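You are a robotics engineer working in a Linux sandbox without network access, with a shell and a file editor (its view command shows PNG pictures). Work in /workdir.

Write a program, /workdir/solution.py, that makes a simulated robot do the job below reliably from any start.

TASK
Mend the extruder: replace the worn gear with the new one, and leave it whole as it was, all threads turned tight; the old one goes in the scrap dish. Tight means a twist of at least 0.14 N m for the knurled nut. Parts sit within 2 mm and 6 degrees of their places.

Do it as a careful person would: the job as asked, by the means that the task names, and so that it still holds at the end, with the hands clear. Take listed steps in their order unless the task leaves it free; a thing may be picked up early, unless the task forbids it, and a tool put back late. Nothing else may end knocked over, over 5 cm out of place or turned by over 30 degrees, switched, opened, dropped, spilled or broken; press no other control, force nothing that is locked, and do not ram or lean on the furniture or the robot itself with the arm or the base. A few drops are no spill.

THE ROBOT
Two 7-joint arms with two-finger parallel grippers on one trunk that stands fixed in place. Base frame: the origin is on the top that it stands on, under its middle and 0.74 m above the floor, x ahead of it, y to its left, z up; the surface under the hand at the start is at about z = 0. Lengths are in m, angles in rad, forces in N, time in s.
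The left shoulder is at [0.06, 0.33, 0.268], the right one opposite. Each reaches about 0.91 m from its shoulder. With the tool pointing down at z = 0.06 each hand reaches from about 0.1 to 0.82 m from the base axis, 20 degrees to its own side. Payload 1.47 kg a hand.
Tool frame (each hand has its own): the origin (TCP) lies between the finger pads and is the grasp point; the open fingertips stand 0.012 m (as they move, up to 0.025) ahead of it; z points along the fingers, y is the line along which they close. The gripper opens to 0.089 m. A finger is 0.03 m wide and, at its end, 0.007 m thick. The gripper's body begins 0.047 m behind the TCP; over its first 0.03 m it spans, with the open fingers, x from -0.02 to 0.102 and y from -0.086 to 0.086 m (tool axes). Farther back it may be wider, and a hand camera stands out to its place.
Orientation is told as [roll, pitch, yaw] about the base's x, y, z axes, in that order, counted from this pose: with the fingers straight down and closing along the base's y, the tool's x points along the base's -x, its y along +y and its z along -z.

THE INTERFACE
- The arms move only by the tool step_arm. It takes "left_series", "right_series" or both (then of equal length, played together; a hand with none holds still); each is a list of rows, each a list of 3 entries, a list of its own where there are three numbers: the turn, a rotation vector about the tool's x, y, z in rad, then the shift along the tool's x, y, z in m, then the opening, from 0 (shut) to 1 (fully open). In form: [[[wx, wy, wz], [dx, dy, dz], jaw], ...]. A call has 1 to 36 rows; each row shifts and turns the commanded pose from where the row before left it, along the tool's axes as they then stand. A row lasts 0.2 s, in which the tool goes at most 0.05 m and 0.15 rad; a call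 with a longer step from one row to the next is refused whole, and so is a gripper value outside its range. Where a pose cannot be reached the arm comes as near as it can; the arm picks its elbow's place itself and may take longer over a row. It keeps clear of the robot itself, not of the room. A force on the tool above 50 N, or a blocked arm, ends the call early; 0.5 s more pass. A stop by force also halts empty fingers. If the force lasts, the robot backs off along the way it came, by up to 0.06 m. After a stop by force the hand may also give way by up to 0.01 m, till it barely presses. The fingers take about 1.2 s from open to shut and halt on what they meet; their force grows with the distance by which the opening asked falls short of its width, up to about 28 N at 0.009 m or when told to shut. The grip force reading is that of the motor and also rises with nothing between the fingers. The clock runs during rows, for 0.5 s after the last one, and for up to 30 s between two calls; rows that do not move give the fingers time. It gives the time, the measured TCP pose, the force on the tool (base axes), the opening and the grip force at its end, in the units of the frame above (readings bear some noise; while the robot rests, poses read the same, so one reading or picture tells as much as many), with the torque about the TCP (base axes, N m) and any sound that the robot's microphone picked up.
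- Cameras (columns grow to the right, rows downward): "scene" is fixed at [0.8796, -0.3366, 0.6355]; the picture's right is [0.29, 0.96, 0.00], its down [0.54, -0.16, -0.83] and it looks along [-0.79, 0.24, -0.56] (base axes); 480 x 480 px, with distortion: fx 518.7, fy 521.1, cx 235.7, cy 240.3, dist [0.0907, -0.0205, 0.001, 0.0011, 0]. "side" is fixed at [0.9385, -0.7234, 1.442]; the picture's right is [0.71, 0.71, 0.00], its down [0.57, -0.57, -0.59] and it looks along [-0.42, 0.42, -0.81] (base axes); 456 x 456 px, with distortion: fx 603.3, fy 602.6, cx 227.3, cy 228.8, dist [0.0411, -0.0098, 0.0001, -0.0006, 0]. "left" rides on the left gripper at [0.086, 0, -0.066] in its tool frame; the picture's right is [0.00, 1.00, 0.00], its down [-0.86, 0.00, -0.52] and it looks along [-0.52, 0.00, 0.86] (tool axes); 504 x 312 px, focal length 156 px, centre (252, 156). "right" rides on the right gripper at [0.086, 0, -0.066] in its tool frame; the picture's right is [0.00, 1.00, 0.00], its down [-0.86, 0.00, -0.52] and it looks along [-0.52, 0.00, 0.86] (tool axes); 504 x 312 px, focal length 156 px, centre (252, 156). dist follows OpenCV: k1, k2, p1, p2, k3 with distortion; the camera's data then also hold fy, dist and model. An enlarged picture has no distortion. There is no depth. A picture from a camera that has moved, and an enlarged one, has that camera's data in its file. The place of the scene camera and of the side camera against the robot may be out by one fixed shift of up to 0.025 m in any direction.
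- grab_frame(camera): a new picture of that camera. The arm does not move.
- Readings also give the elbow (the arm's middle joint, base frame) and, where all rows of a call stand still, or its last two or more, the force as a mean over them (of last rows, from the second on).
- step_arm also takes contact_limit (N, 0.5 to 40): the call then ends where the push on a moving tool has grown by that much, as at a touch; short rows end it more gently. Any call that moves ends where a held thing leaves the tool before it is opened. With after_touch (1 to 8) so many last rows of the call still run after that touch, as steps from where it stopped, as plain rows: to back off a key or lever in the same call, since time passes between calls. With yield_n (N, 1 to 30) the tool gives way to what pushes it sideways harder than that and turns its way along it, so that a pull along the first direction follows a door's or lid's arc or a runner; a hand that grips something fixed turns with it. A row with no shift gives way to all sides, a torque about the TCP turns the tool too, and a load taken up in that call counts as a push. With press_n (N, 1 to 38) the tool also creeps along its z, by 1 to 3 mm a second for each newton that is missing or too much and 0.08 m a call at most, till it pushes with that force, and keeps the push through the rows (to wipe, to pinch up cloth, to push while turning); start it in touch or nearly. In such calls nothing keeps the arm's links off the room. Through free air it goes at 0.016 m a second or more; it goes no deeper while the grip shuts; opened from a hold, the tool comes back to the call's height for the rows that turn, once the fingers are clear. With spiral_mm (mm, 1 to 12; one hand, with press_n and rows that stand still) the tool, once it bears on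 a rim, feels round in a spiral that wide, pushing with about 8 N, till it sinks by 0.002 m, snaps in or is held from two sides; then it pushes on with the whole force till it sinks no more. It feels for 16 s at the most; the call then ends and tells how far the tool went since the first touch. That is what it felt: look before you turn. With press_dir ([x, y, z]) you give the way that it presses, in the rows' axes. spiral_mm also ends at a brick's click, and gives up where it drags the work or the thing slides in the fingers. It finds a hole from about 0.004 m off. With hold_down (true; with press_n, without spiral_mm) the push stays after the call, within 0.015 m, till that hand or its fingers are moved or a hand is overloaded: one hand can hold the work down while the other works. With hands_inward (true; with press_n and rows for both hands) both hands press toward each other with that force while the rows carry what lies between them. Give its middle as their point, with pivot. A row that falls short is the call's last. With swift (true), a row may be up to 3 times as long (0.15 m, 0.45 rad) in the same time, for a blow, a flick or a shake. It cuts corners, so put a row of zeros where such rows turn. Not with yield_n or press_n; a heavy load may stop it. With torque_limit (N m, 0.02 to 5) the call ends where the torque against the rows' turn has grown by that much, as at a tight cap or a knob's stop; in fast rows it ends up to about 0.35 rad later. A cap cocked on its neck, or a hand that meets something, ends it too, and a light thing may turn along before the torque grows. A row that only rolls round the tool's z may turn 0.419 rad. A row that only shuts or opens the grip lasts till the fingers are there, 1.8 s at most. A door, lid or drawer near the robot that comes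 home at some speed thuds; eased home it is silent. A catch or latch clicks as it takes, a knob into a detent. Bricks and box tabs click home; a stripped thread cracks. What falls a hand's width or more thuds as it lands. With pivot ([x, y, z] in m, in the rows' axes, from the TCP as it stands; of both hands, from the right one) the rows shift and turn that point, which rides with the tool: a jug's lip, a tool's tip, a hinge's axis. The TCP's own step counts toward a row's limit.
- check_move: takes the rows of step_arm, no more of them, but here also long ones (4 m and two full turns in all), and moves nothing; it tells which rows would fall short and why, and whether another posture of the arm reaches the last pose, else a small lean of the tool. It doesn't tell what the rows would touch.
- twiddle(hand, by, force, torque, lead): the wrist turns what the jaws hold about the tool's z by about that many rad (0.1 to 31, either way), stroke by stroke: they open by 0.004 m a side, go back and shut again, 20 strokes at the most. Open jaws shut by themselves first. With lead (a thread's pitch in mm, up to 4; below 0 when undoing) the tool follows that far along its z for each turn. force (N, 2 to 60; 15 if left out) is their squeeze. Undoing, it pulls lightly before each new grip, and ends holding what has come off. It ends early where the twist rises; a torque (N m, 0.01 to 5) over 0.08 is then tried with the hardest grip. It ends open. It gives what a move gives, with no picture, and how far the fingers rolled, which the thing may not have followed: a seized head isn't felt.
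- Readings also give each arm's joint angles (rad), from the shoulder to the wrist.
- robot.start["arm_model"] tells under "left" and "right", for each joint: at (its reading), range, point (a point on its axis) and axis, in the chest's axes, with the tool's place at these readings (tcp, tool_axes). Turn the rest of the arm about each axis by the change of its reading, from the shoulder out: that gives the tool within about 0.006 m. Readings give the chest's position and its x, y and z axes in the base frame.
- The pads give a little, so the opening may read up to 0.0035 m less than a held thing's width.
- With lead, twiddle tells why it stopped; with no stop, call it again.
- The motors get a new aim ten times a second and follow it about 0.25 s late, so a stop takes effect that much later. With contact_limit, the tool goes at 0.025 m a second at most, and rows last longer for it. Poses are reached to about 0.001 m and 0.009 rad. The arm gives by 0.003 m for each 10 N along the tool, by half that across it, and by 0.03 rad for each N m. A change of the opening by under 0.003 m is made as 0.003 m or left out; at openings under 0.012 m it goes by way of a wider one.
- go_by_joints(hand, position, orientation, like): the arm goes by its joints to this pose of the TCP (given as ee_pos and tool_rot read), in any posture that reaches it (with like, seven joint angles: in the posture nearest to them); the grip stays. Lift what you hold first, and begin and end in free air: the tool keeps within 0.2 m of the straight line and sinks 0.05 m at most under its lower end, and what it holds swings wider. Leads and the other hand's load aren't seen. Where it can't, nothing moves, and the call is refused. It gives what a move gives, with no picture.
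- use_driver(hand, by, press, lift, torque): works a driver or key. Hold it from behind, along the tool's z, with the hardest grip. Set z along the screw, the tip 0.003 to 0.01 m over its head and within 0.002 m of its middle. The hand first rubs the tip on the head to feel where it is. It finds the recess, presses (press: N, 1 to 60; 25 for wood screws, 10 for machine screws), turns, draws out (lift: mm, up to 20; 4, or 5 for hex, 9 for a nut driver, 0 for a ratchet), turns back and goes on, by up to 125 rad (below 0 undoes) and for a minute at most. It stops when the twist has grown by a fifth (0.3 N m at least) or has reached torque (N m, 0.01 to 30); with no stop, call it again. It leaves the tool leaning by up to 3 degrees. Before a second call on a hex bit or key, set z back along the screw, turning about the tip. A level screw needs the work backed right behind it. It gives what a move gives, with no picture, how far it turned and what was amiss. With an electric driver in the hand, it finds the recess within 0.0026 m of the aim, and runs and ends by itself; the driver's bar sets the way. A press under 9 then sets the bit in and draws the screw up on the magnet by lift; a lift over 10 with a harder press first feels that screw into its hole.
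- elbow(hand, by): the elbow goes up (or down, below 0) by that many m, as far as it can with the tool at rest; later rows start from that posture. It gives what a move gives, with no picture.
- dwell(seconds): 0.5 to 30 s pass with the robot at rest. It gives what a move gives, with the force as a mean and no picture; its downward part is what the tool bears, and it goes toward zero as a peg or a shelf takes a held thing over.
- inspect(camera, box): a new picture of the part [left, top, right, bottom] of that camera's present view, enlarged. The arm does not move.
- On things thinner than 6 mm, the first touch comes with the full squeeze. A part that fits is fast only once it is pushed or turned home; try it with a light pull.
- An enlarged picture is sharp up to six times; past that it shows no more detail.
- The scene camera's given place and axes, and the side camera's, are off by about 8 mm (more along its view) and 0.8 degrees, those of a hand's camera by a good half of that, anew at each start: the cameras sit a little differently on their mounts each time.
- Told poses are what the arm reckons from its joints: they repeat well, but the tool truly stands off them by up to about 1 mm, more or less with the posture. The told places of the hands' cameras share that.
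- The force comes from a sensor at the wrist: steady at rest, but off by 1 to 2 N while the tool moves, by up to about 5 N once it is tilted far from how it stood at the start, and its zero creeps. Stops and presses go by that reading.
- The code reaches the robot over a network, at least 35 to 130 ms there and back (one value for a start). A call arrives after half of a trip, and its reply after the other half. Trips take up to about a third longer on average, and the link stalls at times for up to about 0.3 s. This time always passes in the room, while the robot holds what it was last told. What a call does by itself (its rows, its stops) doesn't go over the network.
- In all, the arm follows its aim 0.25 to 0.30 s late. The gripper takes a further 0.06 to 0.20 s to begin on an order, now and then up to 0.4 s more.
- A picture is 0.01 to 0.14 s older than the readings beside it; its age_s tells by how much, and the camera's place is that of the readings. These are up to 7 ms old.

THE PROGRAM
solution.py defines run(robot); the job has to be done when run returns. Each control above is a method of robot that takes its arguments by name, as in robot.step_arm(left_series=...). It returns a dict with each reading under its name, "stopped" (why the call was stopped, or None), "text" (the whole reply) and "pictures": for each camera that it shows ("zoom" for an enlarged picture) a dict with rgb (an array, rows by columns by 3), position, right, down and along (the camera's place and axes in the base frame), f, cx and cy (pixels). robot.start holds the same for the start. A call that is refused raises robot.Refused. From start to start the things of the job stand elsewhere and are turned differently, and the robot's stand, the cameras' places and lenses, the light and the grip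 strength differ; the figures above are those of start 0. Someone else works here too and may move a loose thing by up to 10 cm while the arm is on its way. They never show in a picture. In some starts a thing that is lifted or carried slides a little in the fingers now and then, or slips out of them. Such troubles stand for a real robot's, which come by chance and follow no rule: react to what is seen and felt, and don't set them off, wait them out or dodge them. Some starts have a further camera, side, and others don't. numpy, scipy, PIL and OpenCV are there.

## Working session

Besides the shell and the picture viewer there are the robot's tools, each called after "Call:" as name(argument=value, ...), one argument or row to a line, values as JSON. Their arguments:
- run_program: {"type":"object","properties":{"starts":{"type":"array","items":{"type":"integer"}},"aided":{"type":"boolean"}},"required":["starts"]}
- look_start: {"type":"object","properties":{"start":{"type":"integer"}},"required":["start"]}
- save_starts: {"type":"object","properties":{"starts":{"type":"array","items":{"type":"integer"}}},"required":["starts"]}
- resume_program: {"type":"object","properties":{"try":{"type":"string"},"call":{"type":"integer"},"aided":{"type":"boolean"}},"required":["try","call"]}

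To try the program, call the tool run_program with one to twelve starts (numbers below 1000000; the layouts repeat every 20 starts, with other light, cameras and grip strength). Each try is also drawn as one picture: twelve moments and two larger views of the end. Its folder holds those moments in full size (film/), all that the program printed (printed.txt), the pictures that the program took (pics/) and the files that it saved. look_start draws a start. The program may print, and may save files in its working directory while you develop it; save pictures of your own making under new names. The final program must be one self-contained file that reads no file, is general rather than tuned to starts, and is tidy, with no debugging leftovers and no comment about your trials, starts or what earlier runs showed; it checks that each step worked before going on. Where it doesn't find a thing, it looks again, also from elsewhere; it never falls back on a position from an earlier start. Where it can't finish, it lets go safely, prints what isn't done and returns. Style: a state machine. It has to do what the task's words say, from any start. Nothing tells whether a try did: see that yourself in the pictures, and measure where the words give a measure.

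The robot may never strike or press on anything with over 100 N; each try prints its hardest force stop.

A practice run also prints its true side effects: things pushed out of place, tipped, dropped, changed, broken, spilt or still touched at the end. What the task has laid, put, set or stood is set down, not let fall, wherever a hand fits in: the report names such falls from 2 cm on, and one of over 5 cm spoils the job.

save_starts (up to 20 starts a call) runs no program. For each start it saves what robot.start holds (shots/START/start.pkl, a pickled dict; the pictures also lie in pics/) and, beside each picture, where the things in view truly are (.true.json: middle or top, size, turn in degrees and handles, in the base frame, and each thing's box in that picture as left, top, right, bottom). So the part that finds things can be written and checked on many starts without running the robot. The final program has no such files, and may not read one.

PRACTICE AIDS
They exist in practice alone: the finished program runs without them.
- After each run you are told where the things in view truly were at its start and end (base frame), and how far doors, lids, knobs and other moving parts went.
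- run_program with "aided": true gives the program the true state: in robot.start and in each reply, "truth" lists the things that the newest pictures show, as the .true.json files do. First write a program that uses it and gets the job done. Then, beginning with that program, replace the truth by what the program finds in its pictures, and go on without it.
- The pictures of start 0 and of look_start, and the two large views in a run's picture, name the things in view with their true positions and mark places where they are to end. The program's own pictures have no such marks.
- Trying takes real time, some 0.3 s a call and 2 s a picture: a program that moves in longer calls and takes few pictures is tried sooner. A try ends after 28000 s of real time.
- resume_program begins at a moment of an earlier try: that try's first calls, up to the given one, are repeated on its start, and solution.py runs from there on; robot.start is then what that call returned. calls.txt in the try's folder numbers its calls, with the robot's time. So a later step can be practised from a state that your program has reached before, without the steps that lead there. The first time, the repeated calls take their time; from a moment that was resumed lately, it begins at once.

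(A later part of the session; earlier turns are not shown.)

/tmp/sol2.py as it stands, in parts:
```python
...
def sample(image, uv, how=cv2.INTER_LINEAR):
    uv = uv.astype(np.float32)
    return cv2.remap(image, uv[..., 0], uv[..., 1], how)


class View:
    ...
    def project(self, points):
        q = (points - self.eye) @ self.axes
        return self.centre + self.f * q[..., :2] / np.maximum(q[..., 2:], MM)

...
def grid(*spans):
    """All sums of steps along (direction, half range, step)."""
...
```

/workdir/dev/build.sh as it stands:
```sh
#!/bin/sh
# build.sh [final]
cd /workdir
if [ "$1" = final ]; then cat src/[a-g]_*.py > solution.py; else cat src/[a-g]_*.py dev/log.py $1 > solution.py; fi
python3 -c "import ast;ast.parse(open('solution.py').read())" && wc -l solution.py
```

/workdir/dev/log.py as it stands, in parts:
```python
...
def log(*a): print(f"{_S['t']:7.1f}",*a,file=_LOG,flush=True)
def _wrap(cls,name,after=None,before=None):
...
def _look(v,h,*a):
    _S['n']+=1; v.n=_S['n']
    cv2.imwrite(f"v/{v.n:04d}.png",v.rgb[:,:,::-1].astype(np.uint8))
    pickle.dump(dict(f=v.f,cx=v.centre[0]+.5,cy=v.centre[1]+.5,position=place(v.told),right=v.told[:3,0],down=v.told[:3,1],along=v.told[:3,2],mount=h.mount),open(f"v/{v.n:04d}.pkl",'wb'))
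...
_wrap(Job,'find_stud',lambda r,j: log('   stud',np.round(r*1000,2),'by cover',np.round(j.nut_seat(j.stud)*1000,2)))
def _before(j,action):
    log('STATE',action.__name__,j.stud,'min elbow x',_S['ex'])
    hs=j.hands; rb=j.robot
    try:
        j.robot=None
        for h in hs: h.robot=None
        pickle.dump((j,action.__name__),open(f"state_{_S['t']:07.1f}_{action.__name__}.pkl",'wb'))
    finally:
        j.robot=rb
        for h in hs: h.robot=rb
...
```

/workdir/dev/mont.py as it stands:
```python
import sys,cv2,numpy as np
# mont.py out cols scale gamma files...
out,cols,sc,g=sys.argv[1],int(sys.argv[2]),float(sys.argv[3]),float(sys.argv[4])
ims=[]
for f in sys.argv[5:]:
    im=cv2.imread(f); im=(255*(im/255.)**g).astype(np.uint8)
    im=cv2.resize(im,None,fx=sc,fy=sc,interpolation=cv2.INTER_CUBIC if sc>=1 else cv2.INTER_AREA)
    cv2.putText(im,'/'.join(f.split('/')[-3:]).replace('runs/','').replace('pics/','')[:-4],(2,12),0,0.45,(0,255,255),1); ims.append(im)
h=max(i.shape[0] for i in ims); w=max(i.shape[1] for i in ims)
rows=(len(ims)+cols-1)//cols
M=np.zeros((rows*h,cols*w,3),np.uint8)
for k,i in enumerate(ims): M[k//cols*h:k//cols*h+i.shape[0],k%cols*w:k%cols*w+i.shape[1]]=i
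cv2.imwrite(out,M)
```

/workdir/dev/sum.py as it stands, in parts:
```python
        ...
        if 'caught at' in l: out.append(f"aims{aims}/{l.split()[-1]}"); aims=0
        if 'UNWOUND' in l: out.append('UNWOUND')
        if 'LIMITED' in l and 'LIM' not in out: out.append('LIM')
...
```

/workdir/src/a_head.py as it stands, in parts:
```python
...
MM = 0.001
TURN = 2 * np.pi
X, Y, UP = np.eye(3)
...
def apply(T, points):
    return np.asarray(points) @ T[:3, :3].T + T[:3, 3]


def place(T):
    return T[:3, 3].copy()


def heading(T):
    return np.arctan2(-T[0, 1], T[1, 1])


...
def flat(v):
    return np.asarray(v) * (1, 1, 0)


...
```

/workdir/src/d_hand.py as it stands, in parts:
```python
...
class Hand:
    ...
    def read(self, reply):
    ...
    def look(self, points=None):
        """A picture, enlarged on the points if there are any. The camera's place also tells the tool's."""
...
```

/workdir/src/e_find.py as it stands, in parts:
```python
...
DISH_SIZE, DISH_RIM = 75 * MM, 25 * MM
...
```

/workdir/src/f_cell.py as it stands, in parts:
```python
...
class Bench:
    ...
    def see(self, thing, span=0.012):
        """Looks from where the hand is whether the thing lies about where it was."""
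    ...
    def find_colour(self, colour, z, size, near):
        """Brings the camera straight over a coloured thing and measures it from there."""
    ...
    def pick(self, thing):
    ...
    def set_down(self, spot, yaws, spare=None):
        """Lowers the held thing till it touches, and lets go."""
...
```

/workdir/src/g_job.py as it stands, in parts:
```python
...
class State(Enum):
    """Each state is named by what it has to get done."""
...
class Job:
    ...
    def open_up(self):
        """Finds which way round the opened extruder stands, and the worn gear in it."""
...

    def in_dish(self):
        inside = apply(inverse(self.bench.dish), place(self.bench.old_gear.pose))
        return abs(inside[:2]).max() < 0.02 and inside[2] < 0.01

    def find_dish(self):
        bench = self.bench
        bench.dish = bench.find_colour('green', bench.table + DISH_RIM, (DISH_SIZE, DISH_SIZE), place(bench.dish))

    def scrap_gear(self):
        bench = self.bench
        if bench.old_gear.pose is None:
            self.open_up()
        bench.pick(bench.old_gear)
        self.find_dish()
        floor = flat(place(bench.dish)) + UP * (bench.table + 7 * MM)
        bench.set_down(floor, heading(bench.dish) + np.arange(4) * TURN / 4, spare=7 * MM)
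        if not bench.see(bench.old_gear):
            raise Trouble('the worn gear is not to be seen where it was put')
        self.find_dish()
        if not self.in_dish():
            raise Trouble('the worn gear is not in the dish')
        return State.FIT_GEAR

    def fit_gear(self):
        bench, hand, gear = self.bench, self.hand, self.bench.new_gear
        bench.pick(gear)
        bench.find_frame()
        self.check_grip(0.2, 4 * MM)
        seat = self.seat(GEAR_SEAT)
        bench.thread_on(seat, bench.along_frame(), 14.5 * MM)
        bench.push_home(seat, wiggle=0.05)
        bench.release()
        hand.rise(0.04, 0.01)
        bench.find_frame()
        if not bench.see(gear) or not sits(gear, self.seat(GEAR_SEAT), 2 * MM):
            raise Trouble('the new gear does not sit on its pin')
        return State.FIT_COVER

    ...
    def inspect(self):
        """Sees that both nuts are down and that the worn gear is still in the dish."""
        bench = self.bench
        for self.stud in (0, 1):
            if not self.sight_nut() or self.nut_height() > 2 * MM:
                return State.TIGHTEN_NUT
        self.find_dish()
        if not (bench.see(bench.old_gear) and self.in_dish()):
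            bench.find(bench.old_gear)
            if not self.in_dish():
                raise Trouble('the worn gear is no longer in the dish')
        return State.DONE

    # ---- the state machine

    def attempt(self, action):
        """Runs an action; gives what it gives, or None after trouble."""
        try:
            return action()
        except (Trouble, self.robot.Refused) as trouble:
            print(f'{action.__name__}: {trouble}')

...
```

```bash
cd /workdir && for r in runs/0*/; do if [ -f $r/log.txt ] && grep -q "left the tool" $r/log.txt; then echo == $r; grep -n -B4 -A3 "left the tool" $r/log.txt | sed 's/  */ /g' | cut -c1-190; fi; done 2>/dev/null | head -120
```

```text
== runs/027_start12/
188- 322.9 . r [361.8 -45.1 98.4] y-1.52 wr0.86 q3 0.50 ex0.11 F [-0.1 -0.3 0.1] Tz 0.0 w 0.0603 
189- 322.9 accept cover v45 True q0.94 [362.08 -44.37 82.19] yaw 93.0 tilt [0.1 0. ]
190- 323.9 . r [362.6 -45.7 99.6] y-1.52 wr0.85 q3 0.50 ex0.11 F [ 0. -0.1 0.2] Tz -0.01 w 0.0603 
191- 325.9 . r [362.8 -45.5 99.6] y-1.52 wr0.85 q3 0.50 ex0.11 F [0.2 0.1 0.3] Tz -0.01 w 0.0459 
192: 327.5 . r [362.5 -45.2 115.8] y-1.52 wr0.87 q3 0.50 ex0.10 F [-0.3 -0.2 0. ] Tz 0.01 w 0.0355 stopped in row 6 (right hand): the held thing left the tool 
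193- 328.5 . r [362.7 -45.2 119.5] y-1.52 wr0.88 q3 0.50 ex0.09 F [-0.3 0. 0.1] Tz 0.01 w 0.0 
194- 328.5 TROUBLE park_cover Trouble('the cover has slipped out')
195- 328.5 STATE recover 0 min elbow x -0.0108
--
396- 531.0 . r [ 390.6 -191.2 26.6] y2.78 wr-0.85 q3 0.60 ex0.14 F [-0.2 -0.2 -0.1] Tz 0.0 w 0.0337 
397- 532.4 . r [ 390.5 -191.2 26.5] y2.78 wr-0.85 q3 0.60 ex0.14 F [-0.2 -0.1 0.1] Tz 0.01 w 0.0211 
398- 534.5 . r [ 391.2 -191.6 46.4] y2.78 wr-0.76 q3 0.62 ex0.11 F [-0.3 -0.2 -0.1] Tz 0.0 w 0.0211 
399- 534.5 grip nut v104 True q0.83 [ -0.19 0.04 -15.63] yaw -0.3 tilt [-0.3 -0.6] | at [ 391.43 -191.19 30.94]
400: 536.1 . r [ 390.9 -190.8 145.2] y2.78 wr-0.56 q3 0.64 ex0.02 F [-0.3 -0.3 0.2] Tz 0.01 w 0.0 stopped in row 3 (right hand): the held thing left the tool ['heard: thud']
401: 536.1 TROUBLE start_nut Trouble('stopped in row 3 (right hand): the held thing left the tool; the commanded pose is now the measured one')
402- 536.1 STATE recover 0 min elbow x -0.0108
403- 537.5 . r [ 390.9 -190.8 145. ] y2.78 wr-0.56 q3 0.64 ex0.02 F [-0.2 -0.2 0.3] Tz 0.01 w 0.034 
404- 538.6 . r [ 390.9 -190.9 145. ] y2.78 wr-0.56 q3 0.64 ex0.02 F [-0.2 -0.2 0.2] Tz 0.01 w 0.0422 
== runs/027_start14/
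115- 163.1 . l [ 308.6 -199.5 141.4] y-1.14 wr3.05 q3 -0.25 ex0.11 F [-0.2 -0.5 -0.4] Tz 0.01 w 0.0218 
116- 163.1 grip nut v30 True q0.92 [ 0.23 -0.2 -15.18] yaw 70.9 tilt [ 0. -0.4] | at [ 307.96 -200.09 126.05]
117- 163.1 STATE park_nut 0 min elbow x 0.02
118- 163.1 spot nut [ 0.43 -0.11 -0.0006]
119: 167.4 . l [ 413.2 -123.4 145.2] y2.67 wr0.48 q3 0.11 ex0.17 F [ 0.5 -0.7 -0.1] Tz 0.01 w 0.0 stopped in row 19 (left hand): the held thing left the tool ['heard: thud']
120: 167.4 TROUBLE park_nut Trouble('stopped in row 19 (left hand): the held thing left the tool; the commanded pose is now the measured one')
121- 167.4 STATE recover 0 min elbow x 0.02
122- 168.8 . l [ 413.1 -123.6 145.2] y2.67 wr0.48 q3 0.11 ex0.17 F [ 0.1 -0.8 0.2] Tz 0.01 w 0.0339 
123- 169.8 . l [ 413.1 -123.6 145.2] y2.67 wr0.48 q3 0.11 ex0.17 F [ 0. -0.9 0.3] Tz 0.01 w 0.0421 
== runs/027_start18/
454- 635.1 . l [ 269. -115.6 26.3] y0.13 wr-1.68 q3 0.38 ex0.17 F [ 0.3 0. -0.9] Tz 0.01 w 0.0211 
455- 637.1 . l [ 268.8 -115.6 46.8] y0.13 wr-1.70 q3 0.40 ex0.16 F [ 0. -0.1 -1.2] Tz 0.02 w 0.0211 
456- 637.1 grip nut v120 True q0.82 [ -0.19 0.26 -15.01] yaw 60.4 tilt [0.1 0.4] | at [ 268.78 -115.74 31.78]
457- 638.5 . l [ 268.7 -115.1 145.7] y0.13 wr-1.79 q3 0.47 ex0.12 F [ 0.5 0.1 -0.9] Tz 0.02 w 0.0211 
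458: 640.3 . l [ 297.5 -135.7 144.4] y1.07 wr-0.89 q3 0.36 ex0.14 F [-0.1 0.1 -0.8] Tz 0.02 w 0.0 stopped in row 7 (left hand): the held thing left the tool ['heard: thud']
459: 640.3 TROUBLE start_nut Trouble('stopped in row 7 (left hand): the held thing left the tool; the commanded pose is now the measured one')
460- 640.3 STATE recover 1 min elbow x -0.0301
461- 641.8 . l [ 297.4 -136. 144.6] y1.07 wr-0.89 q3 0.36 ex0.14 F [-0.1 0. -0.8] Tz 0.02 w 0.034 
462- 642.8 . l [ 297.4 -136. 144.6] y1.07 wr-0.89 q3 0.36 ex0.14 F [-0.3 0. -0.5] Tz 0.02 w 0.042 
```

```bash
cd /workdir && python3 dev/sum.py runs/027* | sed 's/rej([^)]*)//g'
```

```text
027_start12 r t 818.7 elbow -0.0189 misfit0.44 
   !! 328.5 TROUBLE park_cover Trouble('the cover has slipped out')
    HUNT(cover) HUNT(new gear)   
   !! 412.0 TROUBLE fit_gear Trouble('the new gear is not between the fingers')
    HUNT(new gear) aims6/9.84 aims1/8.43 [536.1 SND ['heard: thud']] 
   !! 536.1 TROUBLE start_nut Trouble('stopped in row 3 (right hand): the held thing left the tool; the commanded pose is now the measured one')
    HUNT(nut)  t4.69 aims1/4.21 tw:ok0.017 t4.6 aims1/3.8 tw:ok0.279
027_start13 l t 711.5 elbow -0.0271 misfit0.60 HUNT(new gear) aims1/10.38 aims1/8.67 t4.31 aims1/3.57 tw:ok0.017 t4.27 aims1/3.64 tw:ok0.175   HUNT(worn gear)
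027_start14 l t 712.4 elbow -0.001 misfit0.45 [167.4 SND ['heard: thud']] 
   !! 167.4 TROUBLE park_nut Trouble('stopped in row 19 (left hand): the held thing left the tool; the commanded pose is now the measured one')
    HUNT(nut) HUNT(new gear) aims1/11.05 aims1/9.84 t4.19 aims1/3.63 tw:ok0.017 t4.18 aims1/3.76 tw:ok0.175
027_start15 r t 751.0 elbow -0.0389 misfit0.43 HUNT(new gear)        aims5/10.25 aims1/8.81 t4.14 aims1/3.67 tw:ok0.279 t4.21 aims1/3.56 tw:NO0.506 tw:ok0.017
027_start16 l t 676.9 elbow -0.032 misfit0.81 HUNT(new gear) aims1/9.91 aims1/9.3 t4.74 aims1/3.74 tw:ok0.157 t4.49 aims1/4.0 tw:ok0.017
027_start17 l t 561.7 elbow -0.1299 misfit0.45  
   !! 360.6 TROUBLE scrap_gear Trouble('the worn gear is not to be seen where it was put')
    HUNT(worn gear)                                                 [482.3 SND ['heard: thud']]     
   !! 528.9 TROUBLE scrap_gear Trouble('the hand cannot reach the place')
   
   !! 536.6 TROUBLE scrap_gear Trouble('the hand cannot reach the place')
   
   !! 543.5 TROUBLE scrap_gear Trouble('the hand cannot reach the place')
   
   !! 550.1 TROUBLE scrap_gear Trouble('the hand cannot reach the place')
   
   !! 557.0 TROUBLE scrap_gear Trouble('the hand cannot reach the place')
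  
027_start18 l t 795.5 elbow -0.0311 misfit1.31 HUNT(new gear)      aims2/10.2 aims1/8.84  
   !! 469.6 TROUBLE start_nut Trouble('the nut is not between the fingers')
    HUNT(nut) t4.31 aims1/4.01 tw:ok0.279 [640.3 SND ['heard: thud']] 
   !! 640.3 TROUBLE start_nut Trouble('stopped in row 7 (left hand): the held thing left the tool; the commanded pose is now the measured one')
    HUNT(nut) t4.52 aims1/4.1 tw:ok0.175
027_start19 r t 770.7 elbow -0.0292 misfit0.54 HUNT(new gear)           aims1/10.53 
   !! 449.4 TROUBLE fit_cover Trouble('a finger met something beside the cover')
    HUNT(cover) aims1/9.13 t4.48 aims1/3.93 tw:ok0.017 t4.32 aims1/3.62 tw:ok0.157
```

```bash
cd /workdir && python3 - <<'E'
import re
p='src/g_job.py'; s=open(p).read()
a=s.index('    def in_dish(self):'); b=s.index('    def fit_gear(self):')
s=s[:a]+'''    def find_dish(self):
        bench = self.bench
        bench.dish = bench.find_colour('green', bench.table + DISH_RIM, (DISH_SIZE, DISH_SIZE), place(bench.dish))

    def is_scrapped(self):
        """Whether the worn gear's tan covers enough of the inside of the dish."""
        self.find_dish()
        inside = apply(self.bench.dish, grid((X, 0.03, 2 * MM), (Y, 0.03, 2 * MM)))
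        view = self.hand.look(inside)
        r, g, b = sample(view.rgb, view.project(inside)[None])[0].T
        return np.mean((r > g) & (r > 1.4 * b)) > 0.15

    def scrap_gear(self):
        """Sets the gear down with the fingers across the dish's corners, where they have room to open."""
        bench, gear = self.bench, self.bench.old_gear
        if gear.pose is None:
            self.open_up()
        elif bench.held is None and self.is_scrapped():
            return State.INSPECT if self.mended else State.FIT_GEAR
        bench.pick(gear)
        self.find_dish()
        floor = flat(place(bench.dish)) + UP * (bench.table + 7 * MM)
        bench.set_down(floor, heading(bench.dish) + (np.arange(4) + 0.5) * TURN / 4, spare=5 * MM)
        return State.SCRAP_GEAR

'''+s[b:]
a=s.index('        self.find_dish()\n        if not (bench.see(bench.old_gear)'); b=s.index('    # ---- the state machine')
s=s[:a]+'        return State.DONE if self.is_scrapped() else State.SCRAP_GEAR\n\n'+s[b:]
s=s.replace('''is still in the dish."""
        bench = self.bench
''','''is still in the dish."""
''')
open(p,'w').write(s)
p='dev/log.py'; s=open(p).read()
s=s.replace("def _before(j","""def _scr(r,j):
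    v=_S['v']; inside=apply(j.bench.dish,grid((X,0.03,2*MM),(Y,0.03,2*MM))); r_,g,b=sample(v.rgb,v.project(inside)[None])[0].T
    log('   scrapped',r,f'v{v.n}',round(np.mean((r_>g)&(r_>1.4*b)),3))
_wrap(Job,'is_scrapped',_scr)
def _before(j""")
s=s.replace("_S['n']+=1; v.n=_S['n']","_S['n']+=1; v.n=_S['n']; _S['v']=v")
open(p,'w').write(s)
p='dev/sum.py'; s=open(p).read()
s=s.replace("        if 'UNWOUND'","        if 'scrapped' in l: out.append('dish'+l.split()[-1])\n        if 'UNWOUND'")
open(p,'w').write(s)
E
dev/build.sh
```

```text
1417 solution.py
```

Call:
run_program(
  starts=[37,24,26,20,22,23,27,28,29,30],
)

```text
start 37: the program ran to its end; ended at 728 s after 544 calls; force stops 0; side effects: none; picture: runs/028_start37/film.png
truly, at the start (base frame, m): extruder middle [0.228, -0.143, 0.045], turned 48.0 degrees; new gear middle [0.443, 0.149, 0.015], turned 64.0 degrees; extruder cover middle [0.231, -0.14, 0.08], turned 48.0 degrees; knurled nut middle [0.206, -0.167, 0.09], turned 48.0 degrees; knurled nut middle [0.256, -0.112, 0.09], turned 48.0 degrees; worn gear middle [0.235, -0.135, 0.067], turned 48.0 degrees; scrap dish top [0.299, 0.131, 0.01], turned -122.0 degrees; scrap dish middle [0.299, 0.131, 0.017], turned 58.0 degrees; parts board middle [0.361, 0.155, 0.009], turned 77.0 degrees
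truly, at the end (base frame, m): extruder middle [0.227, -0.141, 0.045], turned 49.0 degrees; new gear middle [0.233, -0.133, 0.067], turned -37.0 degrees; extruder cover middle [0.23, -0.138, 0.08], turned 49.0 degrees; knurled nut middle [0.206, -0.166, 0.09], turned 2.0 degrees; knurled nut middle [0.254, -0.11, 0.09], turned 172.0 degrees; worn gear middle [0.299, 0.131, 0.019], turned 106.0 degrees; scrap dish top [0.299, 0.13, 0.01], turned -122.0 degrees; scrap dish middle [0.299, 0.13, 0.017], turned 58.0 degrees; parts board middle [0.361, 0.155, 0.009], turned 77.0 degrees
start_nut: the nut is not between the fingers
The extruder is mended.

start 24: the program ran to its end; ended at 702 s after 537 calls; force stops 0; side effects: none; picture: runs/028_start24/film.png
truly, at the start (base frame, m): extruder middle [0.362, -0.018, 0.045], turned 176.0 degrees; new gear middle [0.306, 0.195, 0.009], turned 108.0 degrees; extruder cover middle [0.358, -0.018, 0.08], turned 176.0 degrees; knurled nut middle [0.395, -0.021, 0.09], turned 176.0 degrees; knurled nut middle [0.322, -0.015, 0.09], turned 176.0 degrees; worn gear middle [0.352, -0.018, 0.067], turned 176.0 degrees; scrap dish top [0.196, 0.152, 0.01], turned -81.0 degrees; parts board middle [0.209, 0.195, 0.009], turned 135.0 degrees; scrap dish middle [0.196, 0.152, 0.017], turned 99.0 degrees
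truly, at the end (base frame, m): extruder middle [0.361, -0.022, 0.045], turned 176.0 degrees; new gear middle [0.351, -0.021, 0.067], turned 42.0 degrees; extruder cover middle [0.358, -0.021, 0.08], turned -4.0 degrees; knurled nut middle [0.394, -0.024, 0.09], turned -137.0 degrees; knurled nut middle [0.32, -0.019, 0.09], turned 136.0 degrees; worn gear middle [0.196, 0.152, 0.019], turned -127.0 degrees; scrap dish top [0.196, 0.153, 0.01], turned -81.0 degrees; scrap dish middle [0.196, 0.153, 0.017], turned 99.0 degrees; parts board middle [0.209, 0.195, 0.009], turned 135.0 degrees
fit_cover: stopped in row 6 (right hand): the held thing left the tool; the commanded pose is now the measured one
The extruder is mended.

start 26: the program ran to its end; ended at 675 s after 542 calls; force stops 0; side effects: none; picture: runs/028_start26/film.png
truly, at the start (base frame, m): extruder middle [0.267, -0.045, 0.045], turned -179.0 degrees; new gear middle [0.353, 0.145, 0.01], turned 147.0 degrees; extruder cover middle [0.263, -0.045, 0.08], turned -179.0 degrees; knurled nut middle [0.3, -0.045, 0.09], turned -179.0 degrees; knurled nut middle [0.226, -0.046, 0.09], turned -179.0 degrees; worn gear middle [0.257, -0.046, 0.067], turned -179.0 degrees; scrap dish top [0.168, 0.084, 0.009], turned 33.0 degrees; parts board middle [0.246, 0.15, 0.009], turned 93.0 degrees; scrap dish middle [0.168, 0.083, 0.016], turned -147.0 degrees
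truly, at the end (base frame, m): extruder middle [0.267, -0.047, 0.045], turned -178.0 degrees; new gear middle [0.257, -0.048, 0.067], turned -9.0 degrees; extruder cover middle [0.263, -0.047, 0.08], turned -178.0 degrees; knurled nut middle [0.226, -0.049, 0.09], turned 172.0 degrees; knurled nut middle [0.3, -0.046, 0.09], turned 99.0 degrees; worn gear middle [0.17, 0.081, 0.017], turned -100.0 degrees; scrap dish top [0.168, 0.085, 0.009], turned 33.0 degrees; scrap dish middle [0.168, 0.084, 0.016], turned -147.0 degrees; parts board middle [0.246, 0.15, 0.009], turned 93.0 degrees; orange t-shirt middle [0.235, 0.566, 0.026], its own corners (two of the hem, then the upper outer ends) [[0.324, 0.519, 0.002], [0.207, 0.637, 0.002], [0.188, 0.615, 0.016], [0.258, 0.492, 0.001]], the middle of its top edge [0.127, 0.63, 0.008], 20% lying open
The extruder is mended.

start 20: the program ran to its end; ended at 697 s after 517 calls; force stops 0; side effects: none; picture: runs/028_start20/film.png
truly, at the start (base frame, m): extruder middle [0.271, -0.154, 0.045], turned 110.0 degrees; new gear middle [0.434, 0.093, 0.015], turned 76.0 degrees; extruder cover middle [0.269, -0.15, 0.08], turned 110.0 degrees; knurled nut middle [0.282, -0.185, 0.09], turned 110.0 degrees; knurled nut middle [0.257, -0.115, 0.09], turned 110.0 degrees; worn gear middle [0.267, -0.145, 0.067], turned 110.0 degrees; scrap dish top [0.332, 0.079, 0.01], turned 135.0 degrees; parts board middle [0.409, 0.098, 0.009], turned 87.0 degrees; scrap dish middle [0.332, 0.079, 0.017], turned -45.0 degrees
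truly, at the end (base frame, m): extruder middle [0.268, -0.152, 0.045], turned 110.0 degrees; new gear middle [0.265, -0.143, 0.067], turned 34.0 degrees; extruder cover middle [0.267, -0.148, 0.08], turned 110.0 degrees; knurled nut middle [0.279, -0.183, 0.09], turned 61.0 degrees; knurled nut middle [0.254, -0.113, 0.09], turned -127.0 degrees; worn gear middle [0.332, 0.08, 0.019], turned 176.0 degrees; scrap dish top [0.332, 0.079, 0.01], turned 135.0 degrees; scrap dish middle [0.332, 0.079, 0.017], turned -45.0 degrees; parts board middle [0.409, 0.098, 0.009], turned 87.0 degrees
The extruder is mended.

start 22: the program ran to its end; ended at 721 s after 521 calls; force stops 0; side effects: none; picture: runs/028_start22/film.png
truly, at the start (base frame, m): extruder middle [0.281, -0.217, 0.045], turned 120.0 degrees; new gear middle [0.33, 0.055, 0.015], turned -75.0 degrees; extruder cover middle [0.279, -0.214, 0.08], turned 120.0 degrees; knurled nut middle [0.297, -0.246, 0.09], turned 120.0 degrees; knurled nut middle [0.26, -0.182, 0.09], turned 120.0 degrees; worn gear middle [0.276, -0.209, 0.067], turned 120.0 degrees; scrap dish top [0.258, 0.008, 0.01], turned 8.0 degrees; scrap dish middle [0.258, 0.008, 0.017], turned -172.0 degrees; parts board middle [0.303, 0.05, 0.009], turned 103.0 degrees
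truly, at the end (base frame, m): extruder middle [0.278, -0.214, 0.045], turned 114.0 degrees; new gear middle [0.274, -0.205, 0.067], turned -140.0 degrees; extruder cover middle [0.277, -0.211, 0.08], turned 114.0 degrees; knurled nut middle [0.292, -0.244, 0.09], turned -113.0 degrees; knurled nut middle [0.261, -0.177, 0.09], turned 91.0 degrees; worn gear middle [0.258, 0.008, 0.019], turned 150.0 degrees; scrap dish top [0.258, 0.008, 0.01], turned 8.0 degrees; scrap dish middle [0.258, 0.008, 0.017], turned -172.0 degrees; parts board middle [0.303, 0.05, 0.009], turned 103.0 degrees
The extruder is mended.

start 23: the program ran to its end; ended at 740 s after 562 calls; force stops 0; side effects: none; picture: runs/028_start23/film.png
truly, at the start (base frame, m): extruder middle [0.381, -0.181, 0.045], turned 105.0 degrees; new gear middle [0.389, 0.016, 0.015], turned -85.0 degrees; extruder cover middle [0.38, -0.177, 0.08], turned 105.0 degrees; knurled nut middle [0.389, -0.212, 0.09], turned 105.0 degrees; knurled nut middle [0.37, -0.141, 0.09], turned 105.0 degrees; worn gear middle [0.378, -0.171, 0.067], turned 105.0 degrees; scrap dish top [0.264, 0.047, 0.01], turned -112.0 degrees; parts board middle [0.305, 0.03, 0.009], turned 68.0 degrees; scrap dish middle [0.264, 0.047, 0.017], turned 68.0 degrees
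truly, at the end (base frame, m): extruder middle [0.379, -0.186, 0.045], turned 103.0 degrees; new gear middle [0.377, -0.177, 0.067], turned -32.0 degrees; extruder cover middle [0.379, -0.183, 0.08], turned 103.0 degrees; knurled nut middle [0.386, -0.218, 0.09], turned -155.0 degrees; knurled nut middle [0.37, -0.146, 0.09], turned 156.0 degrees; worn gear middle [0.264, 0.046, 0.019], turned 29.0 degrees; scrap dish top [0.264, 0.047, 0.01], turned -112.0 degrees; scrap dish middle [0.264, 0.047, 0.017], turned 68.0 degrees; parts board middle [0.305, 0.03, 0.009], turned 68.0 degrees; orange t-shirt middle [0.285, 0.466, 0.026], its own corners (two of the hem, then the upper outer ends) [[0.374, 0.419, 0.002], [0.257, 0.537, 0.002], [0.238, 0.515, 0.016], [0.307, 0.392, 0.001]], the middle of its top edge [0.177, 0.53, 0.008], 20% lying open
The extruder is mended.

start 27: the program ran to its end; ended at 676 s after 508 calls; force stops 0; side effects: none; picture: runs/028_start27/film.png
truly, at the start (base frame, m): extruder middle [0.423, -0.081, 0.045], turned 111.0 degrees; new gear middle [0.384, 0.174, 0.015], turned 91.0 degrees; extruder cover middle [0.421, -0.077, 0.08], turned 111.0 degrees; knurled nut middle [0.434, -0.112, 0.09], turned 111.0 degrees; knurled nut middle [0.408, -0.042, 0.09], turned 111.0 degrees; worn gear middle [0.419, -0.071, 0.067], turned 111.0 degrees; scrap dish top [0.238, 0.119, 0.01], turned -123.0 degrees; parts board middle [0.329, 0.174, 0.009], turned 91.0 degrees; scrap dish middle [0.238, 0.119, 0.017], turned 57.0 degrees
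truly, at the end (base frame, m): extruder middle [0.422, -0.08, 0.045], turned 111.0 degrees; new gear middle [0.419, -0.071, 0.067], turned 142.0 degrees; extruder cover middle [0.421, -0.076, 0.08], turned 111.0 degrees; knurled nut middle [0.434, -0.111, 0.09], turned 74.0 degrees; knurled nut middle [0.408, -0.042, 0.09], turned 92.0 degrees; worn gear middle [0.238, 0.119, 0.019], turned 108.0 degrees; scrap dish top [0.238, 0.119, 0.01], turned -123.0 degrees; scrap dish middle [0.238, 0.119, 0.017], turned 57.0 degrees; orange t-shirt middle [0.335, 0.566, 0.026], its own corners (two of the hem, then the upper outer ends) [[0.424, 0.519, 0.002], [0.307, 0.637, 0.002], [0.288, 0.615, 0.016], [0.358, 0.492, 0.001]], the middle of its top edge [0.227, 0.63, 0.008], 20% lying open; parts board middle [0.33, 0.173, 0.009], turned 90.0 degrees
The extruder is mended.

start 28: the program ran to its end; ended at 711 s after 525 calls; force stops 0; side effects: none; picture: runs/028_start28/film.png
truly, at the start (base frame, m): extruder middle [0.356, -0.181, 0.045], turned 61.0 degrees; new gear middle [0.444, 0.119, 0.015], turned -150.0 degrees; extruder cover middle [0.357, -0.178, 0.08], turned 61.0 degrees; knurled nut middle [0.34, -0.21, 0.09], turned 61.0 degrees; knurled nut middle [0.375, -0.145, 0.09], turned 61.0 degrees; worn gear middle [0.36, -0.172, 0.067], turned 61.0 degrees; scrap dish top [0.329, 0.038, 0.01], turned 84.0 degrees; scrap dish middle [0.329, 0.038, 0.017], turned -96.0 degrees; parts board middle [0.361, 0.097, 0.009], turned 108.0 degrees
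truly, at the end (base frame, m): extruder middle [0.356, -0.181, 0.045], turned 59.0 degrees; new gear middle [0.362, -0.172, 0.067], turned -132.0 degrees; extruder cover middle [0.359, -0.178, 0.08], turned 59.0 degrees; knurled nut middle [0.34, -0.21, 0.09], turned 126.0 degrees; knurled nut middle [0.377, -0.146, 0.09], turned 158.0 degrees; worn gear middle [0.329, 0.038, 0.019], turned 42.0 degrees; scrap dish top [0.329, 0.038, 0.01], turned 84.0 degrees; scrap dish middle [0.329, 0.038, 0.017], turned -96.0 degrees; parts board middle [0.361, 0.097, 0.009], turned 108.0 degrees; orange t-shirt middle [0.335, 0.516, 0.026], its own corners (two of the hem, then the upper outer ends) [[0.424, 0.469, 0.002], [0.307, 0.587, 0.002], [0.288, 0.565, 0.016], [0.358, 0.442, 0.001]], the middle of its top edge [0.227, 0.58, 0.008], 20% lying open
The extruder is mended.

start 29: the program ran to its end; ended at 796 s after 582 calls; force stops 0; side effects: pressed on wally- with the arm or base; picture: runs/028_start29/film.png
truly, at the start (base frame, m): extruder middle [0.345, -0.126, 0.045], turned 106.0 degrees; new gear middle [0.474, 0.128, 0.015], turned -137.0 degrees; extruder cover middle [0.344, -0.122, 0.08], turned 106.0 degrees; knurled nut middle [0.354, -0.158, 0.09], turned 106.0 degrees; knurled nut middle [0.333, -0.087, 0.09], turned 106.0 degrees; worn gear middle [0.342, -0.116, 0.067], turned 106.0 degrees; scrap dish top [0.302, 0.133, 0.01], turned 97.0 degrees; parts board middle [0.393, 0.165, 0.009], turned 83.0 degrees; scrap dish middle [0.302, 0.133, 0.017], turned -83.0 degrees
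truly, at the end (base frame, m): extruder middle [0.344, -0.128, 0.045], turned 105.0 degrees; new gear middle [0.474, 0.128, 0.015], turned -137.0 degrees; extruder cover middle [0.343, -0.124, 0.08], turned 105.0 degrees; knurled nut middle [0.402, 0.003, 0.011], turned -57.0 degrees; knurled nut middle [0.333, -0.088, 0.09], turned 105.0 degrees; worn gear middle [0.341, -0.118, 0.067], turned 105.0 degrees; scrap dish top [0.302, 0.133, 0.01], turned 97.0 degrees; orange t-shirt middle [0.385, 0.566, 0.026], its own corners (two of the hem, then the upper outer ends) [[0.474, 0.519, 0.002], [0.357, 0.637, 0.002], [0.338, 0.615, 0.016], [0.408, 0.492, 0.001]], the middle of its top edge [0.277, 0.63, 0.008], 20% lying open; scrap dish middle [0.302, 0.133, 0.017], turned -83.0 degrees; parts board middle [0.393, 0.165, 0.009], turned 83.0 degrees
park_nut: stopped in row 6 (right hand): the held thing left the tool; the commanded pose is now the measured one
park_nut: the nut does not stand where it was put
park_nut: stopped in row 3 (right hand): the held thing left the tool; the commanded pose is now the measured one
park_nut: stopped in row 12 (right hand): the arm was blocked (upper arm on something outside); the commanded pose is now the measured one
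park_nut: stopped in row 11 (right hand): the arm was blocked (upper arm on something outside); the commanded pose is now the measured one
park_nut: stopped in row 11 (right hand): the arm was blocked (upper arm on something outside); the commanded pose is now the measured one
Not done: laying the nuts aside, taking the cover off, putting the worn gear in the scrap dish, fitting the new gear, putting the cover back, putting the nuts back, tightening the nuts, the last check

start 30: the program ran to its end; ended at 704 s after 508 calls; force stops 0; side effects: none; picture: runs/028_start30/film.png
truly, at the start (base frame, m): extruder middle [0.4, -0.118, 0.045], turned 32.0 degrees; new gear middle [0.407, 0.12, 0.015], turned 144.0 degrees; extruder cover middle [0.403, -0.116, 0.08], turned 32.0 degrees; knurled nut middle [0.372, -0.136, 0.09], turned 32.0 degrees; knurled nut middle [0.435, -0.097, 0.09], turned 32.0 degrees; worn gear middle [0.408, -0.113, 0.067], turned 32.0 degrees; scrap dish top [0.282, 0.12, 0.009], turned 134.0 degrees; parts board middle [0.33, 0.077, 0.009], turned 118.0 degrees; scrap dish middle [0.282, 0.121, 0.016], turned -46.0 degrees
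truly, at the end (base frame, m): extruder middle [0.4, -0.117, 0.045], turned 35.0 degrees; new gear middle [0.408, -0.111, 0.067], turned 123.0 degrees; extruder cover middle [0.404, -0.115, 0.08], turned 34.0 degrees; knurled nut middle [0.373, -0.135, 0.09], turned 45.0 degrees; knurled nut middle [0.434, -0.093, 0.09], turned -3.0 degrees; worn gear middle [0.28, 0.149, 0.015], turned 82.0 degrees; scrap dish top [0.286, 0.131, 0.008], turned 123.0 degrees; scrap dish middle [0.286, 0.132, 0.015], turned -57.0 degrees; parts board middle [0.33, 0.077, 0.009], turned 118.0 degrees; orange t-shirt middle [0.335, 0.516, 0.026], its own corners (two of the hem, then the upper outer ends) [[0.424, 0.469, 0.002], [0.307, 0.587, 0.002], [0.288, 0.565, 0.016], [0.358, 0.442, 0.001]], the middle of its top edge [0.227, 0.58, 0.008], 20% lying open
The extruder is mended.
```

```bash
cd /workdir && python3 dev/sum.py runs/028* | sed 's/rej([^)]*)//g; s/; the commanded pose is now the measured one//; s/  */ /g' | grep -v '^ *$'; dev/lg 028_start29 140 260 170 | grep -v "detect\|False q0.[0-3]" | head -90
```

```text
028_start20 l t 696.7 elbow -0.0309 misfit0.54 dish0.234 HUNT(new gear) aims1/10.24 aims1/9.44 t4.37 aims1/3.69 tw:ok0.279 t4.44 aims1/4.06 tw:ok0.017 dish0.231
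028_start22 l t 720.9 elbow -0.0228 misfit0.80 dish0.239 HUNT(new gear) aims1/10.61 aims1/9.68 t4.25 aims1/3.74 tw:ok0.157 t4.41 aims1/3.95 tw:ok0.279 dish0.242
028_start23 r t 740.2 elbow -0.0649 misfit0.35 dish0.24 HUNT(new gear) aims1/10.42 aims4/8.57 t4.4 aims1/3.24 tw:NO0.506 tw:ok0.017 t4.42 aims1/3.76 tw:ok0.175 dish0.24
028_start24 r t 701.8 elbow -0.0371 misfit0.56 dish0.239 HUNT(new gear) aims1/10.29 
 !! 394.3 TROUBLE fit_cover Trouble('stopped in row 6 (right hand): the held thing left the tool')
 HUNT(cover) aims1/8.67 t3.91 aims1/3.48 tw:ok0.279 t4.64 aims1/3.66 tw:ok0.279 dish0.24
028_start26 r t 674.8 elbow -0.1101 misfit0.39 dish0.245 HUNT(new gear) aims1/9.84 aims1/8.56 t4.27 aims1/3.65 tw:ok0.279 t4.53 aims1/3.56 tw:ok0.279 dish0.247
028_start27 r t 675.7 elbow -0.0651 misfit0.30 dish0.236 HUNT(new gear) aims1/11.83 aims1/8.8 t4.27 aims1/3.49 tw:ok0.035 t4.51 aims1/3.81 tw:NO0.506 tw:ok0.017 dish0.234
028_start28 r t 710.7 elbow -0.0279 misfit1.41 dish0.247 HUNT(new gear) aims1/9.85 aims1/9.48 t4.16 aims1/3.57 tw:ok0.279 t4.27 aims1/3.45 tw:ok0.017 dish0.242
028_start29 r t 796.3 elbow -0.1742 misfit0.42 
 !! 159.1 TROUBLE park_nut Trouble('stopped in row 6 (right hand): the held thing left the tool')
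 HUNT(nut) 
 !! 216.7 TROUBLE park_nut Trouble('the nut does not stand where it was put')
 !! 238.4 TROUBLE park_nut Trouble('stopped in row 3 (right hand): the held thing left the tool')
 HUNT(nut) 
 !! 419.3 TROUBLE park_nut Trouble('stopped in row 12 (right hand): the arm was blocked (upper arm on something outside); the commanded pose is now the me
 HUNT(nut) 
 !! 600.5 TROUBLE park_nut Trouble('stopped in row 11 (right hand): the arm was blocked (upper arm on something outside); the commanded pose is now the me
 HUNT(nut) 
 !! 793.6 TROUBLE park_nut Trouble('stopped in row 11 (right hand): the arm was blocked (upper arm on something outside); the commanded pose is now the me
028_start30 r t 704.0 elbow -0.0311 misfit0.45 dish0.236 HUNT(new gear) aims1/9.76 aims1/8.21 t4.39 aims1/3.71 tw:NO0.489 tw:ok0.017 t4.46 aims1/3.61 tw:ok0.279 dish0.222
028_start37 l t 728.2 elbow -0.081 misfit0.41 dish0.243 HUNT(new gear) aims2/10.92 aims1/9.93 t5.01 aims1/4.15 tw:ok0.279 
 !! 578.5 TROUBLE start_nut Trouble('the nut is not between the fingers')
 HUNT(nut) t5.26 aims1/4.48 tw:ok0.279 dish0.241
 154.4 . r [ 352.5 -159.2 120.5] y0.95 wr3.00 q3 -1.15 ex0.12 F [-0.4 -0.5 -0.3] Tz 0.01 w 0.0215 it has come off its thread and is still held ['fingers rolled: -10.996',
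 155.2 . r [ 352.5 -159.3 120.4] y0.95 wr3.00 q3 -1.15 ex0.12 F [-0.3 -0.5 -0.4] Tz 0.01 w 0.0215 
 157.3 . r [ 352.3 -159.8 141.3] y0.95 wr2.97 q3 -1.11 ex0.13 F [-0.2 -0.6 -0.5] Tz 0.0 w 0.0213 
 157.3 grip nut v27 True q0.86 [ -0.02 0.09 -15.5 ] yaw -47.0 tilt [ 0.5 -0.1] | at [ 352.17 -160.17 126.21]
 157.3 STATE park_nut 0 min elbow x -0.0211
 157.3 spot nut [ 0.485 -0.175 -0.0007]
 159.1 . r [ 380. -163.1 142. ] y0.20 wr2.40 q3 -1.10 ex0.11 F [-0.3 -0.8 -0.2] Tz 0.01 w 0.0 stopped in row 6 (right hand): the held thing left the tool 
 159.1 TROUBLE park_nut Trouble('stopped in row 6 (right hand): the held thing left the tool; the commanded pose is now the measured one')
 159.1 STATE recover 0 min elbow x -0.0211
 160.5 . r [ 379.6 -162.8 141.6] y0.20 wr2.40 q3 -1.10 ex0.11 F [-0.4 -0.4 -0.1] Tz 0.01 w 0.034 
 161.6 . r [ 379.6 -162.8 141.5] y0.20 wr2.40 q3 -1.10 ex0.11 F [-0.4 -0.4 -0.1] Tz 0.01 w 0.042 
 162.4 . r [ 379.9 -163. 145.2] y0.20 wr2.40 q3 -1.09 ex0.11 F [-0.7 -0.6 -0.2] Tz 0.0 w 0.042 
 162.4 STATE park_nut 0 min elbow x -0.0211
 163.9 . r [ 379.5 -163.1 144.8] y-0.27 wr2.00 q3 -1.01 ex0.10 F [-0.4 -0.5 -0.1] Tz 0.01 w 0.042 
 163.9 HUNT nut [ 0.38 -0.1631 0.1265]
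 168.6 . r [ 381.7 -162.8 198.9] y-2.67 wr-0.19 q3 -0.54 ex0.05 F [-0.3 -0.6 0. ] Tz 0.0 w 0.042 
 168.6 accept nut v30 False q0.94 [333.07 -88.91 96.14] yaw 0.1 tilt [0.4 0.5]
 168.6 accept nut v31 False q0.94 [332.54 -88.79 95.27] yaw 0.1 tilt [0.8 0.3]
 168.6 accept nut v32 False q0.47 [ 311.79 -141.2 26.12] yaw 11.0 tilt [4.5 7.2]
 168.6 accept nut v33 False q0.46 [ 333.61 -139.86 61.33] yaw -1.9 tilt [-3.5 -5.3]
 172.8 . r [ 499.5 -162.9 199.4] y-2.77 wr0.03 q3 -0.67 ex0.12 F [-0.5 -0.6 0. ] Tz 0.01 w 0.042 
 174.9 . r [ 259.9 -163. 198.7] y-2.45 wr-0.25 q3 -0.35 ex-0.01 F [-0.4 -0.5 0.2] Tz 0.01 w 0.042 
 174.9 accept nut v36 False q0.99 [333.01 -88.43 96.89] yaw -0.1 tilt [-0.3 -0.4]
 174.9 accept nut v37 False q0.42 [ 349.2 -141.8 52.79] yaw 2.7 tilt [ 6. -6.7]
 174.9 accept nut v38 False q0.42 [ 341.79 -112.26 53.92] yaw 2.9 tilt [ 7.5 -12.5]
 174.9 accept nut v39 False q0.99 [333.09 -88.4 96.61] yaw 0.0 tilt [ 0.1 -0.5]
 178.7 . r [ 381.3 -283.3 200.3] y-2.99 wr-0.30 q3 -0.62 ex-0.00 F [ 0. -0.7 -0.1] Tz 0.01 w 0.042 
 178.7 accept nut v41 True q0.89 [ 399.52 -270.62 9.32] yaw 13.2 tilt [0.4 0.1]
 184.0 . r [ 399.9 -270.9 144. ] y0.93 wr-2.47 q3 -0.24 ex0.03 F [-0.3 -0.3 -0.2] Tz 0.01 w 0.042 
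 184.0 accept nut v42 True q0.72 [ 400.25 -270.55 9.42] yaw 13.1 tilt [-0.8 -0.8]
 185.7 . r [ 400. -270.9 144.1] y0.93 wr-2.47 q3 -0.24 ex0.03 F [-0.4 -0.4 -0.2] Tz 0.01 w 0.034 
 186.5 . r [ 401. -271.1 144.8] y0.93 wr-2.46 q3 -0.25 ex0.03 F [-0.3 -0.6 0. ] Tz 0.01 w 0.034 
 190.9 . r [ 400.2 -269.8 50.3] y0.92 wr-2.41 q3 -0.25 ex0.10 F [-0.3 -0.4 0. ] Tz 0.01 w 0.034 
 192.8 . r [ 400.4 -270.6 24.5] y0.93 wr-2.36 q3 -0.24 ex0.12 F [-0.5 -0.4 0.4] Tz 0.01 w 0.034 
 192.8 accept nut v43 True q0.78 [ 399.73 -271.17 9.44] yaw 13.1 tilt [-0.2 -0.2]
 194.2 . r [ 400.4 -271.5 24.7] y0.93 wr-2.36 q3 -0.25 ex0.12 F [ 0.1 -0.7 1.6] Tz 0.01 w 0.0215 
 196.3 . r [ 399.8 -270.8 44.8] y0.93 wr-2.39 q3 -0.25 ex0.10 F [-0.1 -0.2 -0.2] Tz 0.01 w 0.0215 
 196.3 grip nut v44 True q0.66 [ 0.32 0.1 -16.06] yaw -40.7 tilt [-0.4 -0.2] | at [ 399.6 -270.87 29.33]
 196.3 spot nut [ 0.415 0.01 -0.0007]
 198.5 . r [ 400.7 -269.7 144.2] y0.93 wr-2.47 q3 -0.27 ex0.03 F [-0.4 -0.4 -0.2] Tz 0.0 w 0.0215 
 205.9 . r [415.4 9.4 143.3] y-0.64 wr1.77 q3 -0.21 ex0.13 F [-0.3 -0.4 -0.4] Tz 0.02 w 0.0215 
 209.8 . r [414.6 10.4 62.9] y-0.65 wr1.80 q3 -0.17 ex0.15 F [-0.3 -0.7 -1. ] Tz 0.02 w 0.0215 
 209.8 grip nut v45 True q0.66 [ 0.32 0.07 -16.01] yaw -40.9 tilt [ 0.1 -0.1] | at [414.04 10.01 47.37]
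 213.8 . r [414.8 9.8 24.8] y-0.64 wr1.83 q3 -0.19 ex0.16 F [-0.5 -0.7 0.5] Tz 0.03 w 0.0215 stopped in row 16 (right hand): FORCE 
 215.1 . r [414.8 9.8 24.7] y-0.64 wr1.83 q3 -0.19 ex0.16 F [-0.4 -0.3 -0.2] Tz 0.02 w 0.0335 
 216.7 . r [414.9 10.4 64.8] y-0.64 wr1.80 q3 -0.20 ex0.15 F [-0.4 -0.4 -0.2] Tz 0.0 w 0.0335 
 216.7 TROUBLE park_nut Trouble('the nut does not stand where it was put')
 216.7 STATE recover 0 min elbow x -0.0211
 218.2 . r [414.8 10.4 64.4] y-0.64 wr1.80 q3 -0.20 ex0.15 F [-0.3 -0.3 -0.2] Tz 0.0 w 0.0415 
 222.2 . r [414.4 10.9 144.8] y-0.64 wr1.77 q3 -0.20 ex0.13 F [-0.2 -0.2 -0.2] Tz 0.01 w 0.0415 
 222.2 STATE park_nut 0 min elbow x -0.0211
 223.1 . r [415.6 9.5 145.1] y-0.65 wr1.76 q3 -0.20 ex0.13 F [-0.4 -0.5 -0.1] Tz 0.01 w 0.0415 
 223.1 accept nut v47 True q0.73 [415.39 9.54 8.76] yaw -77.7 tilt [-0.4 0.2]
 224.8 . r [415.5 9.5 144.9] y-0.65 wr1.76 q3 -0.20 ex0.13 F [-0.4 -0.5 -0.1] Tz 0.01 w 0.0335 
 225.6 . r [415.3 9.5 144.8] y-0.65 wr1.75 q3 -0.20 ex0.13 F [ 0. -0.3 0. ] Tz 0.01 w 0.0335 
 230.0 . r [414.5 9.2 49. ] y-0.67 wr1.79 q3 -0.20 ex0.15 F [-0.3 -0.5 0. ] Tz 0.01 w 0.0335 
 232.2 . r [415.8 9.4 24.5] y-0.65 wr1.81 q3 -0.18 ex0.16 F [-0.4 -0.4 0.3] Tz 0.03 w 0.0335 stopped in row 6 (right hand): FORCE 
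 232.2 accept nut v48 True q0.75 [414.7 9.58 9.15] yaw -77.5 tilt [-0.2 -0.1]
 233.5 . r [416. 9.6 24.5] y-0.66 wr1.82 q3 -0.17 ex0.17 F [-0.1 -0.8 1.2] Tz 0.01 w 0.0335 
 235.0 . r [414.9 10.4 24.7] y-0.66 wr1.82 q3 -0.17 ex0.17 F [0.1 0.5 2.3] Tz 0.02 w 0.0215 
 237.0 . r [415.5 9.5 44. ] y-0.66 wr1.81 q3 -0.18 ex0.16 F [-0.4 -0.4 -0.5] Tz 0.01 w 0.0215 
 237.0 grip nut v49 True q0.67 [ 0.33 0.07 -15.87] yaw -40.0 tilt [-0.2 -0.5] | at [415.11 9.39 28.61]
 237.0 spot nut [ 0.415 0.01 -0.0007]
 238.4 . r [414.9 9.4 145.3] y-0.66 wr1.76 q3 -0.18 ex0.13 F [-0.4 -0.5 -0.2] Tz 0.01 w 0.0 stopped in row 3 (right hand): the held thing left the tool 
 238.4 TROUBLE park_nut Trouble('stopped in row 3 (right hand): the held thing left the tool; the commanded pose is now the measured one')
 238.4 STATE recover 0 min elbow x -0.0211
 239.9 . r [415.1 9.6 145.2] y-0.66 wr1.76 q3 -0.18 ex0.13 F [-0.3 -0.4 -0.2] Tz 0.01 w 0.034 
 240.9 . r [415.1 9.6 145.2] y-0.66 wr1.76 q3 -0.18 ex0.13 F [-0.4 -0.5 -0.2] Tz 0.01 w 0.042 
 240.9 STATE park_nut 0 min elbow x -0.0211
 241.8 . r [415.1 9.6 145.2] y-0.66 wr1.76 q3 -0.18 ex0.13 F [-0.3 -0.3 -0.2] Tz 0.01 w 0.042 
 241.8 HUNT nut [0.4151 0.0093 0.1294]
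 245.4 . r [415.1 9.2 199.7] y-2.38 wr0.02 q3 -0.24 ex0.11 F [-0.4 -0.5 -0.2] Tz 0.01 w 0.042 
 247.1 . r [535.4 8.9 198.2] y-2.52 wr0.10 q3 -0.34 ex0.18 F [ 0. -0.3 0.1] Tz 0.01 w 0.042 
 249.1 . r [294.1 8.8 200.6] y-2.17 wr-0.02 q3 -0.14 ex0.07 F [-0.6 -0.4 0.1] Tz 0.01 w 0.042 
 251.1 . r [ 416.5 -111.6 199.3] y-2.59 wr-0.04 q3 -0.33 ex0.08 F [-0.5 -0.2 -0.1] Tz 0.01 w 0.042 
 251.1 accept nut v55 False q0.40 [ 359.44 -119.83 24.57] yaw 13.8 tilt [-2.8 -1. ]
 256.2 . r [415.5 129.7 199. ] y-2.23 wr0.05 q3 -0.21 ex0.15 F [-0.3 -0.1 0.2] Tz 0.02 w 0.042 
 259.1 . r [ 535.2 -110.7 200.4] y-2.71 wr0.07 q3 -0.39 ex0.15 F [-0.2 -0.3 0.1] Tz 0.01 w 0.042 
```

```bash
cd /workdir && R=runs/028_start29/v; python3 dev/mont.py /tmp/m.png 3 1.1 0.7 $R/0041.png $R/0042.png $R/0043.png $R/0044.png $R/0050.png $R/0054.png; grep -n "calibrated" runs/028_start29/log.txt; awk '$2>=157 && $2<=169 || $2>=238 && $2<=246' runs/028_start29/calls.txt; dev/lg 028_start29 400 420 170 | grep -v "detect\|False q0.[0-3]" | tail -8
```

```text
39:   31.0    calibrated [-2.3   2.53 -6.28] [-0.0035  0.0033 -0.0018] [ 343.66 -122.76   83.01] yaw 106.3 tilt [-0.1  0.1] misfit 0.42
100 157.3 s step_arm
101 157.4 s inspect
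102 159.1 s step_arm
103 160.5 s step_arm
104 161.6 s step_arm
105 162.4 s step_arm
106 163.9 s step_arm
107 164.0 s inspect
108 168.6 s step_arm
109 168.7 s inspect
110 168.9 s inspect
156 238.4 s step_arm
157 239.9 s step_arm
158 240.9 s step_arm
159 241.8 s step_arm
160 241.9 s inspect
161 245.4 s step_arm
162 245.6 s inspect
 403.6 . r [ 413.9 -470. 199.1] y0.77 wr-2.19 q3 -0.64 ex0.02 F [-0.4 -0.4 -0.2] Tz 0.02 w 0.042 
 405.8 . r [ 296.1 -470.6 200.6] y0.60 wr-2.38 q3 -0.54 ex-0.11 F [-0.2 -0.5 -0.2] Tz 0.02 w 0.042 
 408.6 . r [ 534.7 -469.4 199.8] y0.86 wr-1.92 q3 -0.66 ex0.15 F [-0.6 -0.7 -0.2] Tz 0.01 w 0.042 
 414.4 . r [134.9 208.1 195.7] y2.41 wr-2.21 q3 0.21 ex0.09 F [-0.1 -0.4 -0.1] Tz 0.02 w 0.042 
 419.3 . r [ 180.6 -169.7 196.5] y1.31 wr-2.37 q3 0.39 ex-0.17 F [-0.3 -0.5 -0.3] Tz 0.01 w 0.042 stopped in row 12 (right hand): the arm was blocked (upper arm on someth
 419.3 TROUBLE park_nut Trouble('stopped in row 12 (right hand): the arm was blocked (upper arm on something outside); the commanded pose is now the measured one')
 419.3 STATE recover 0 min elbow x -0.1681
```

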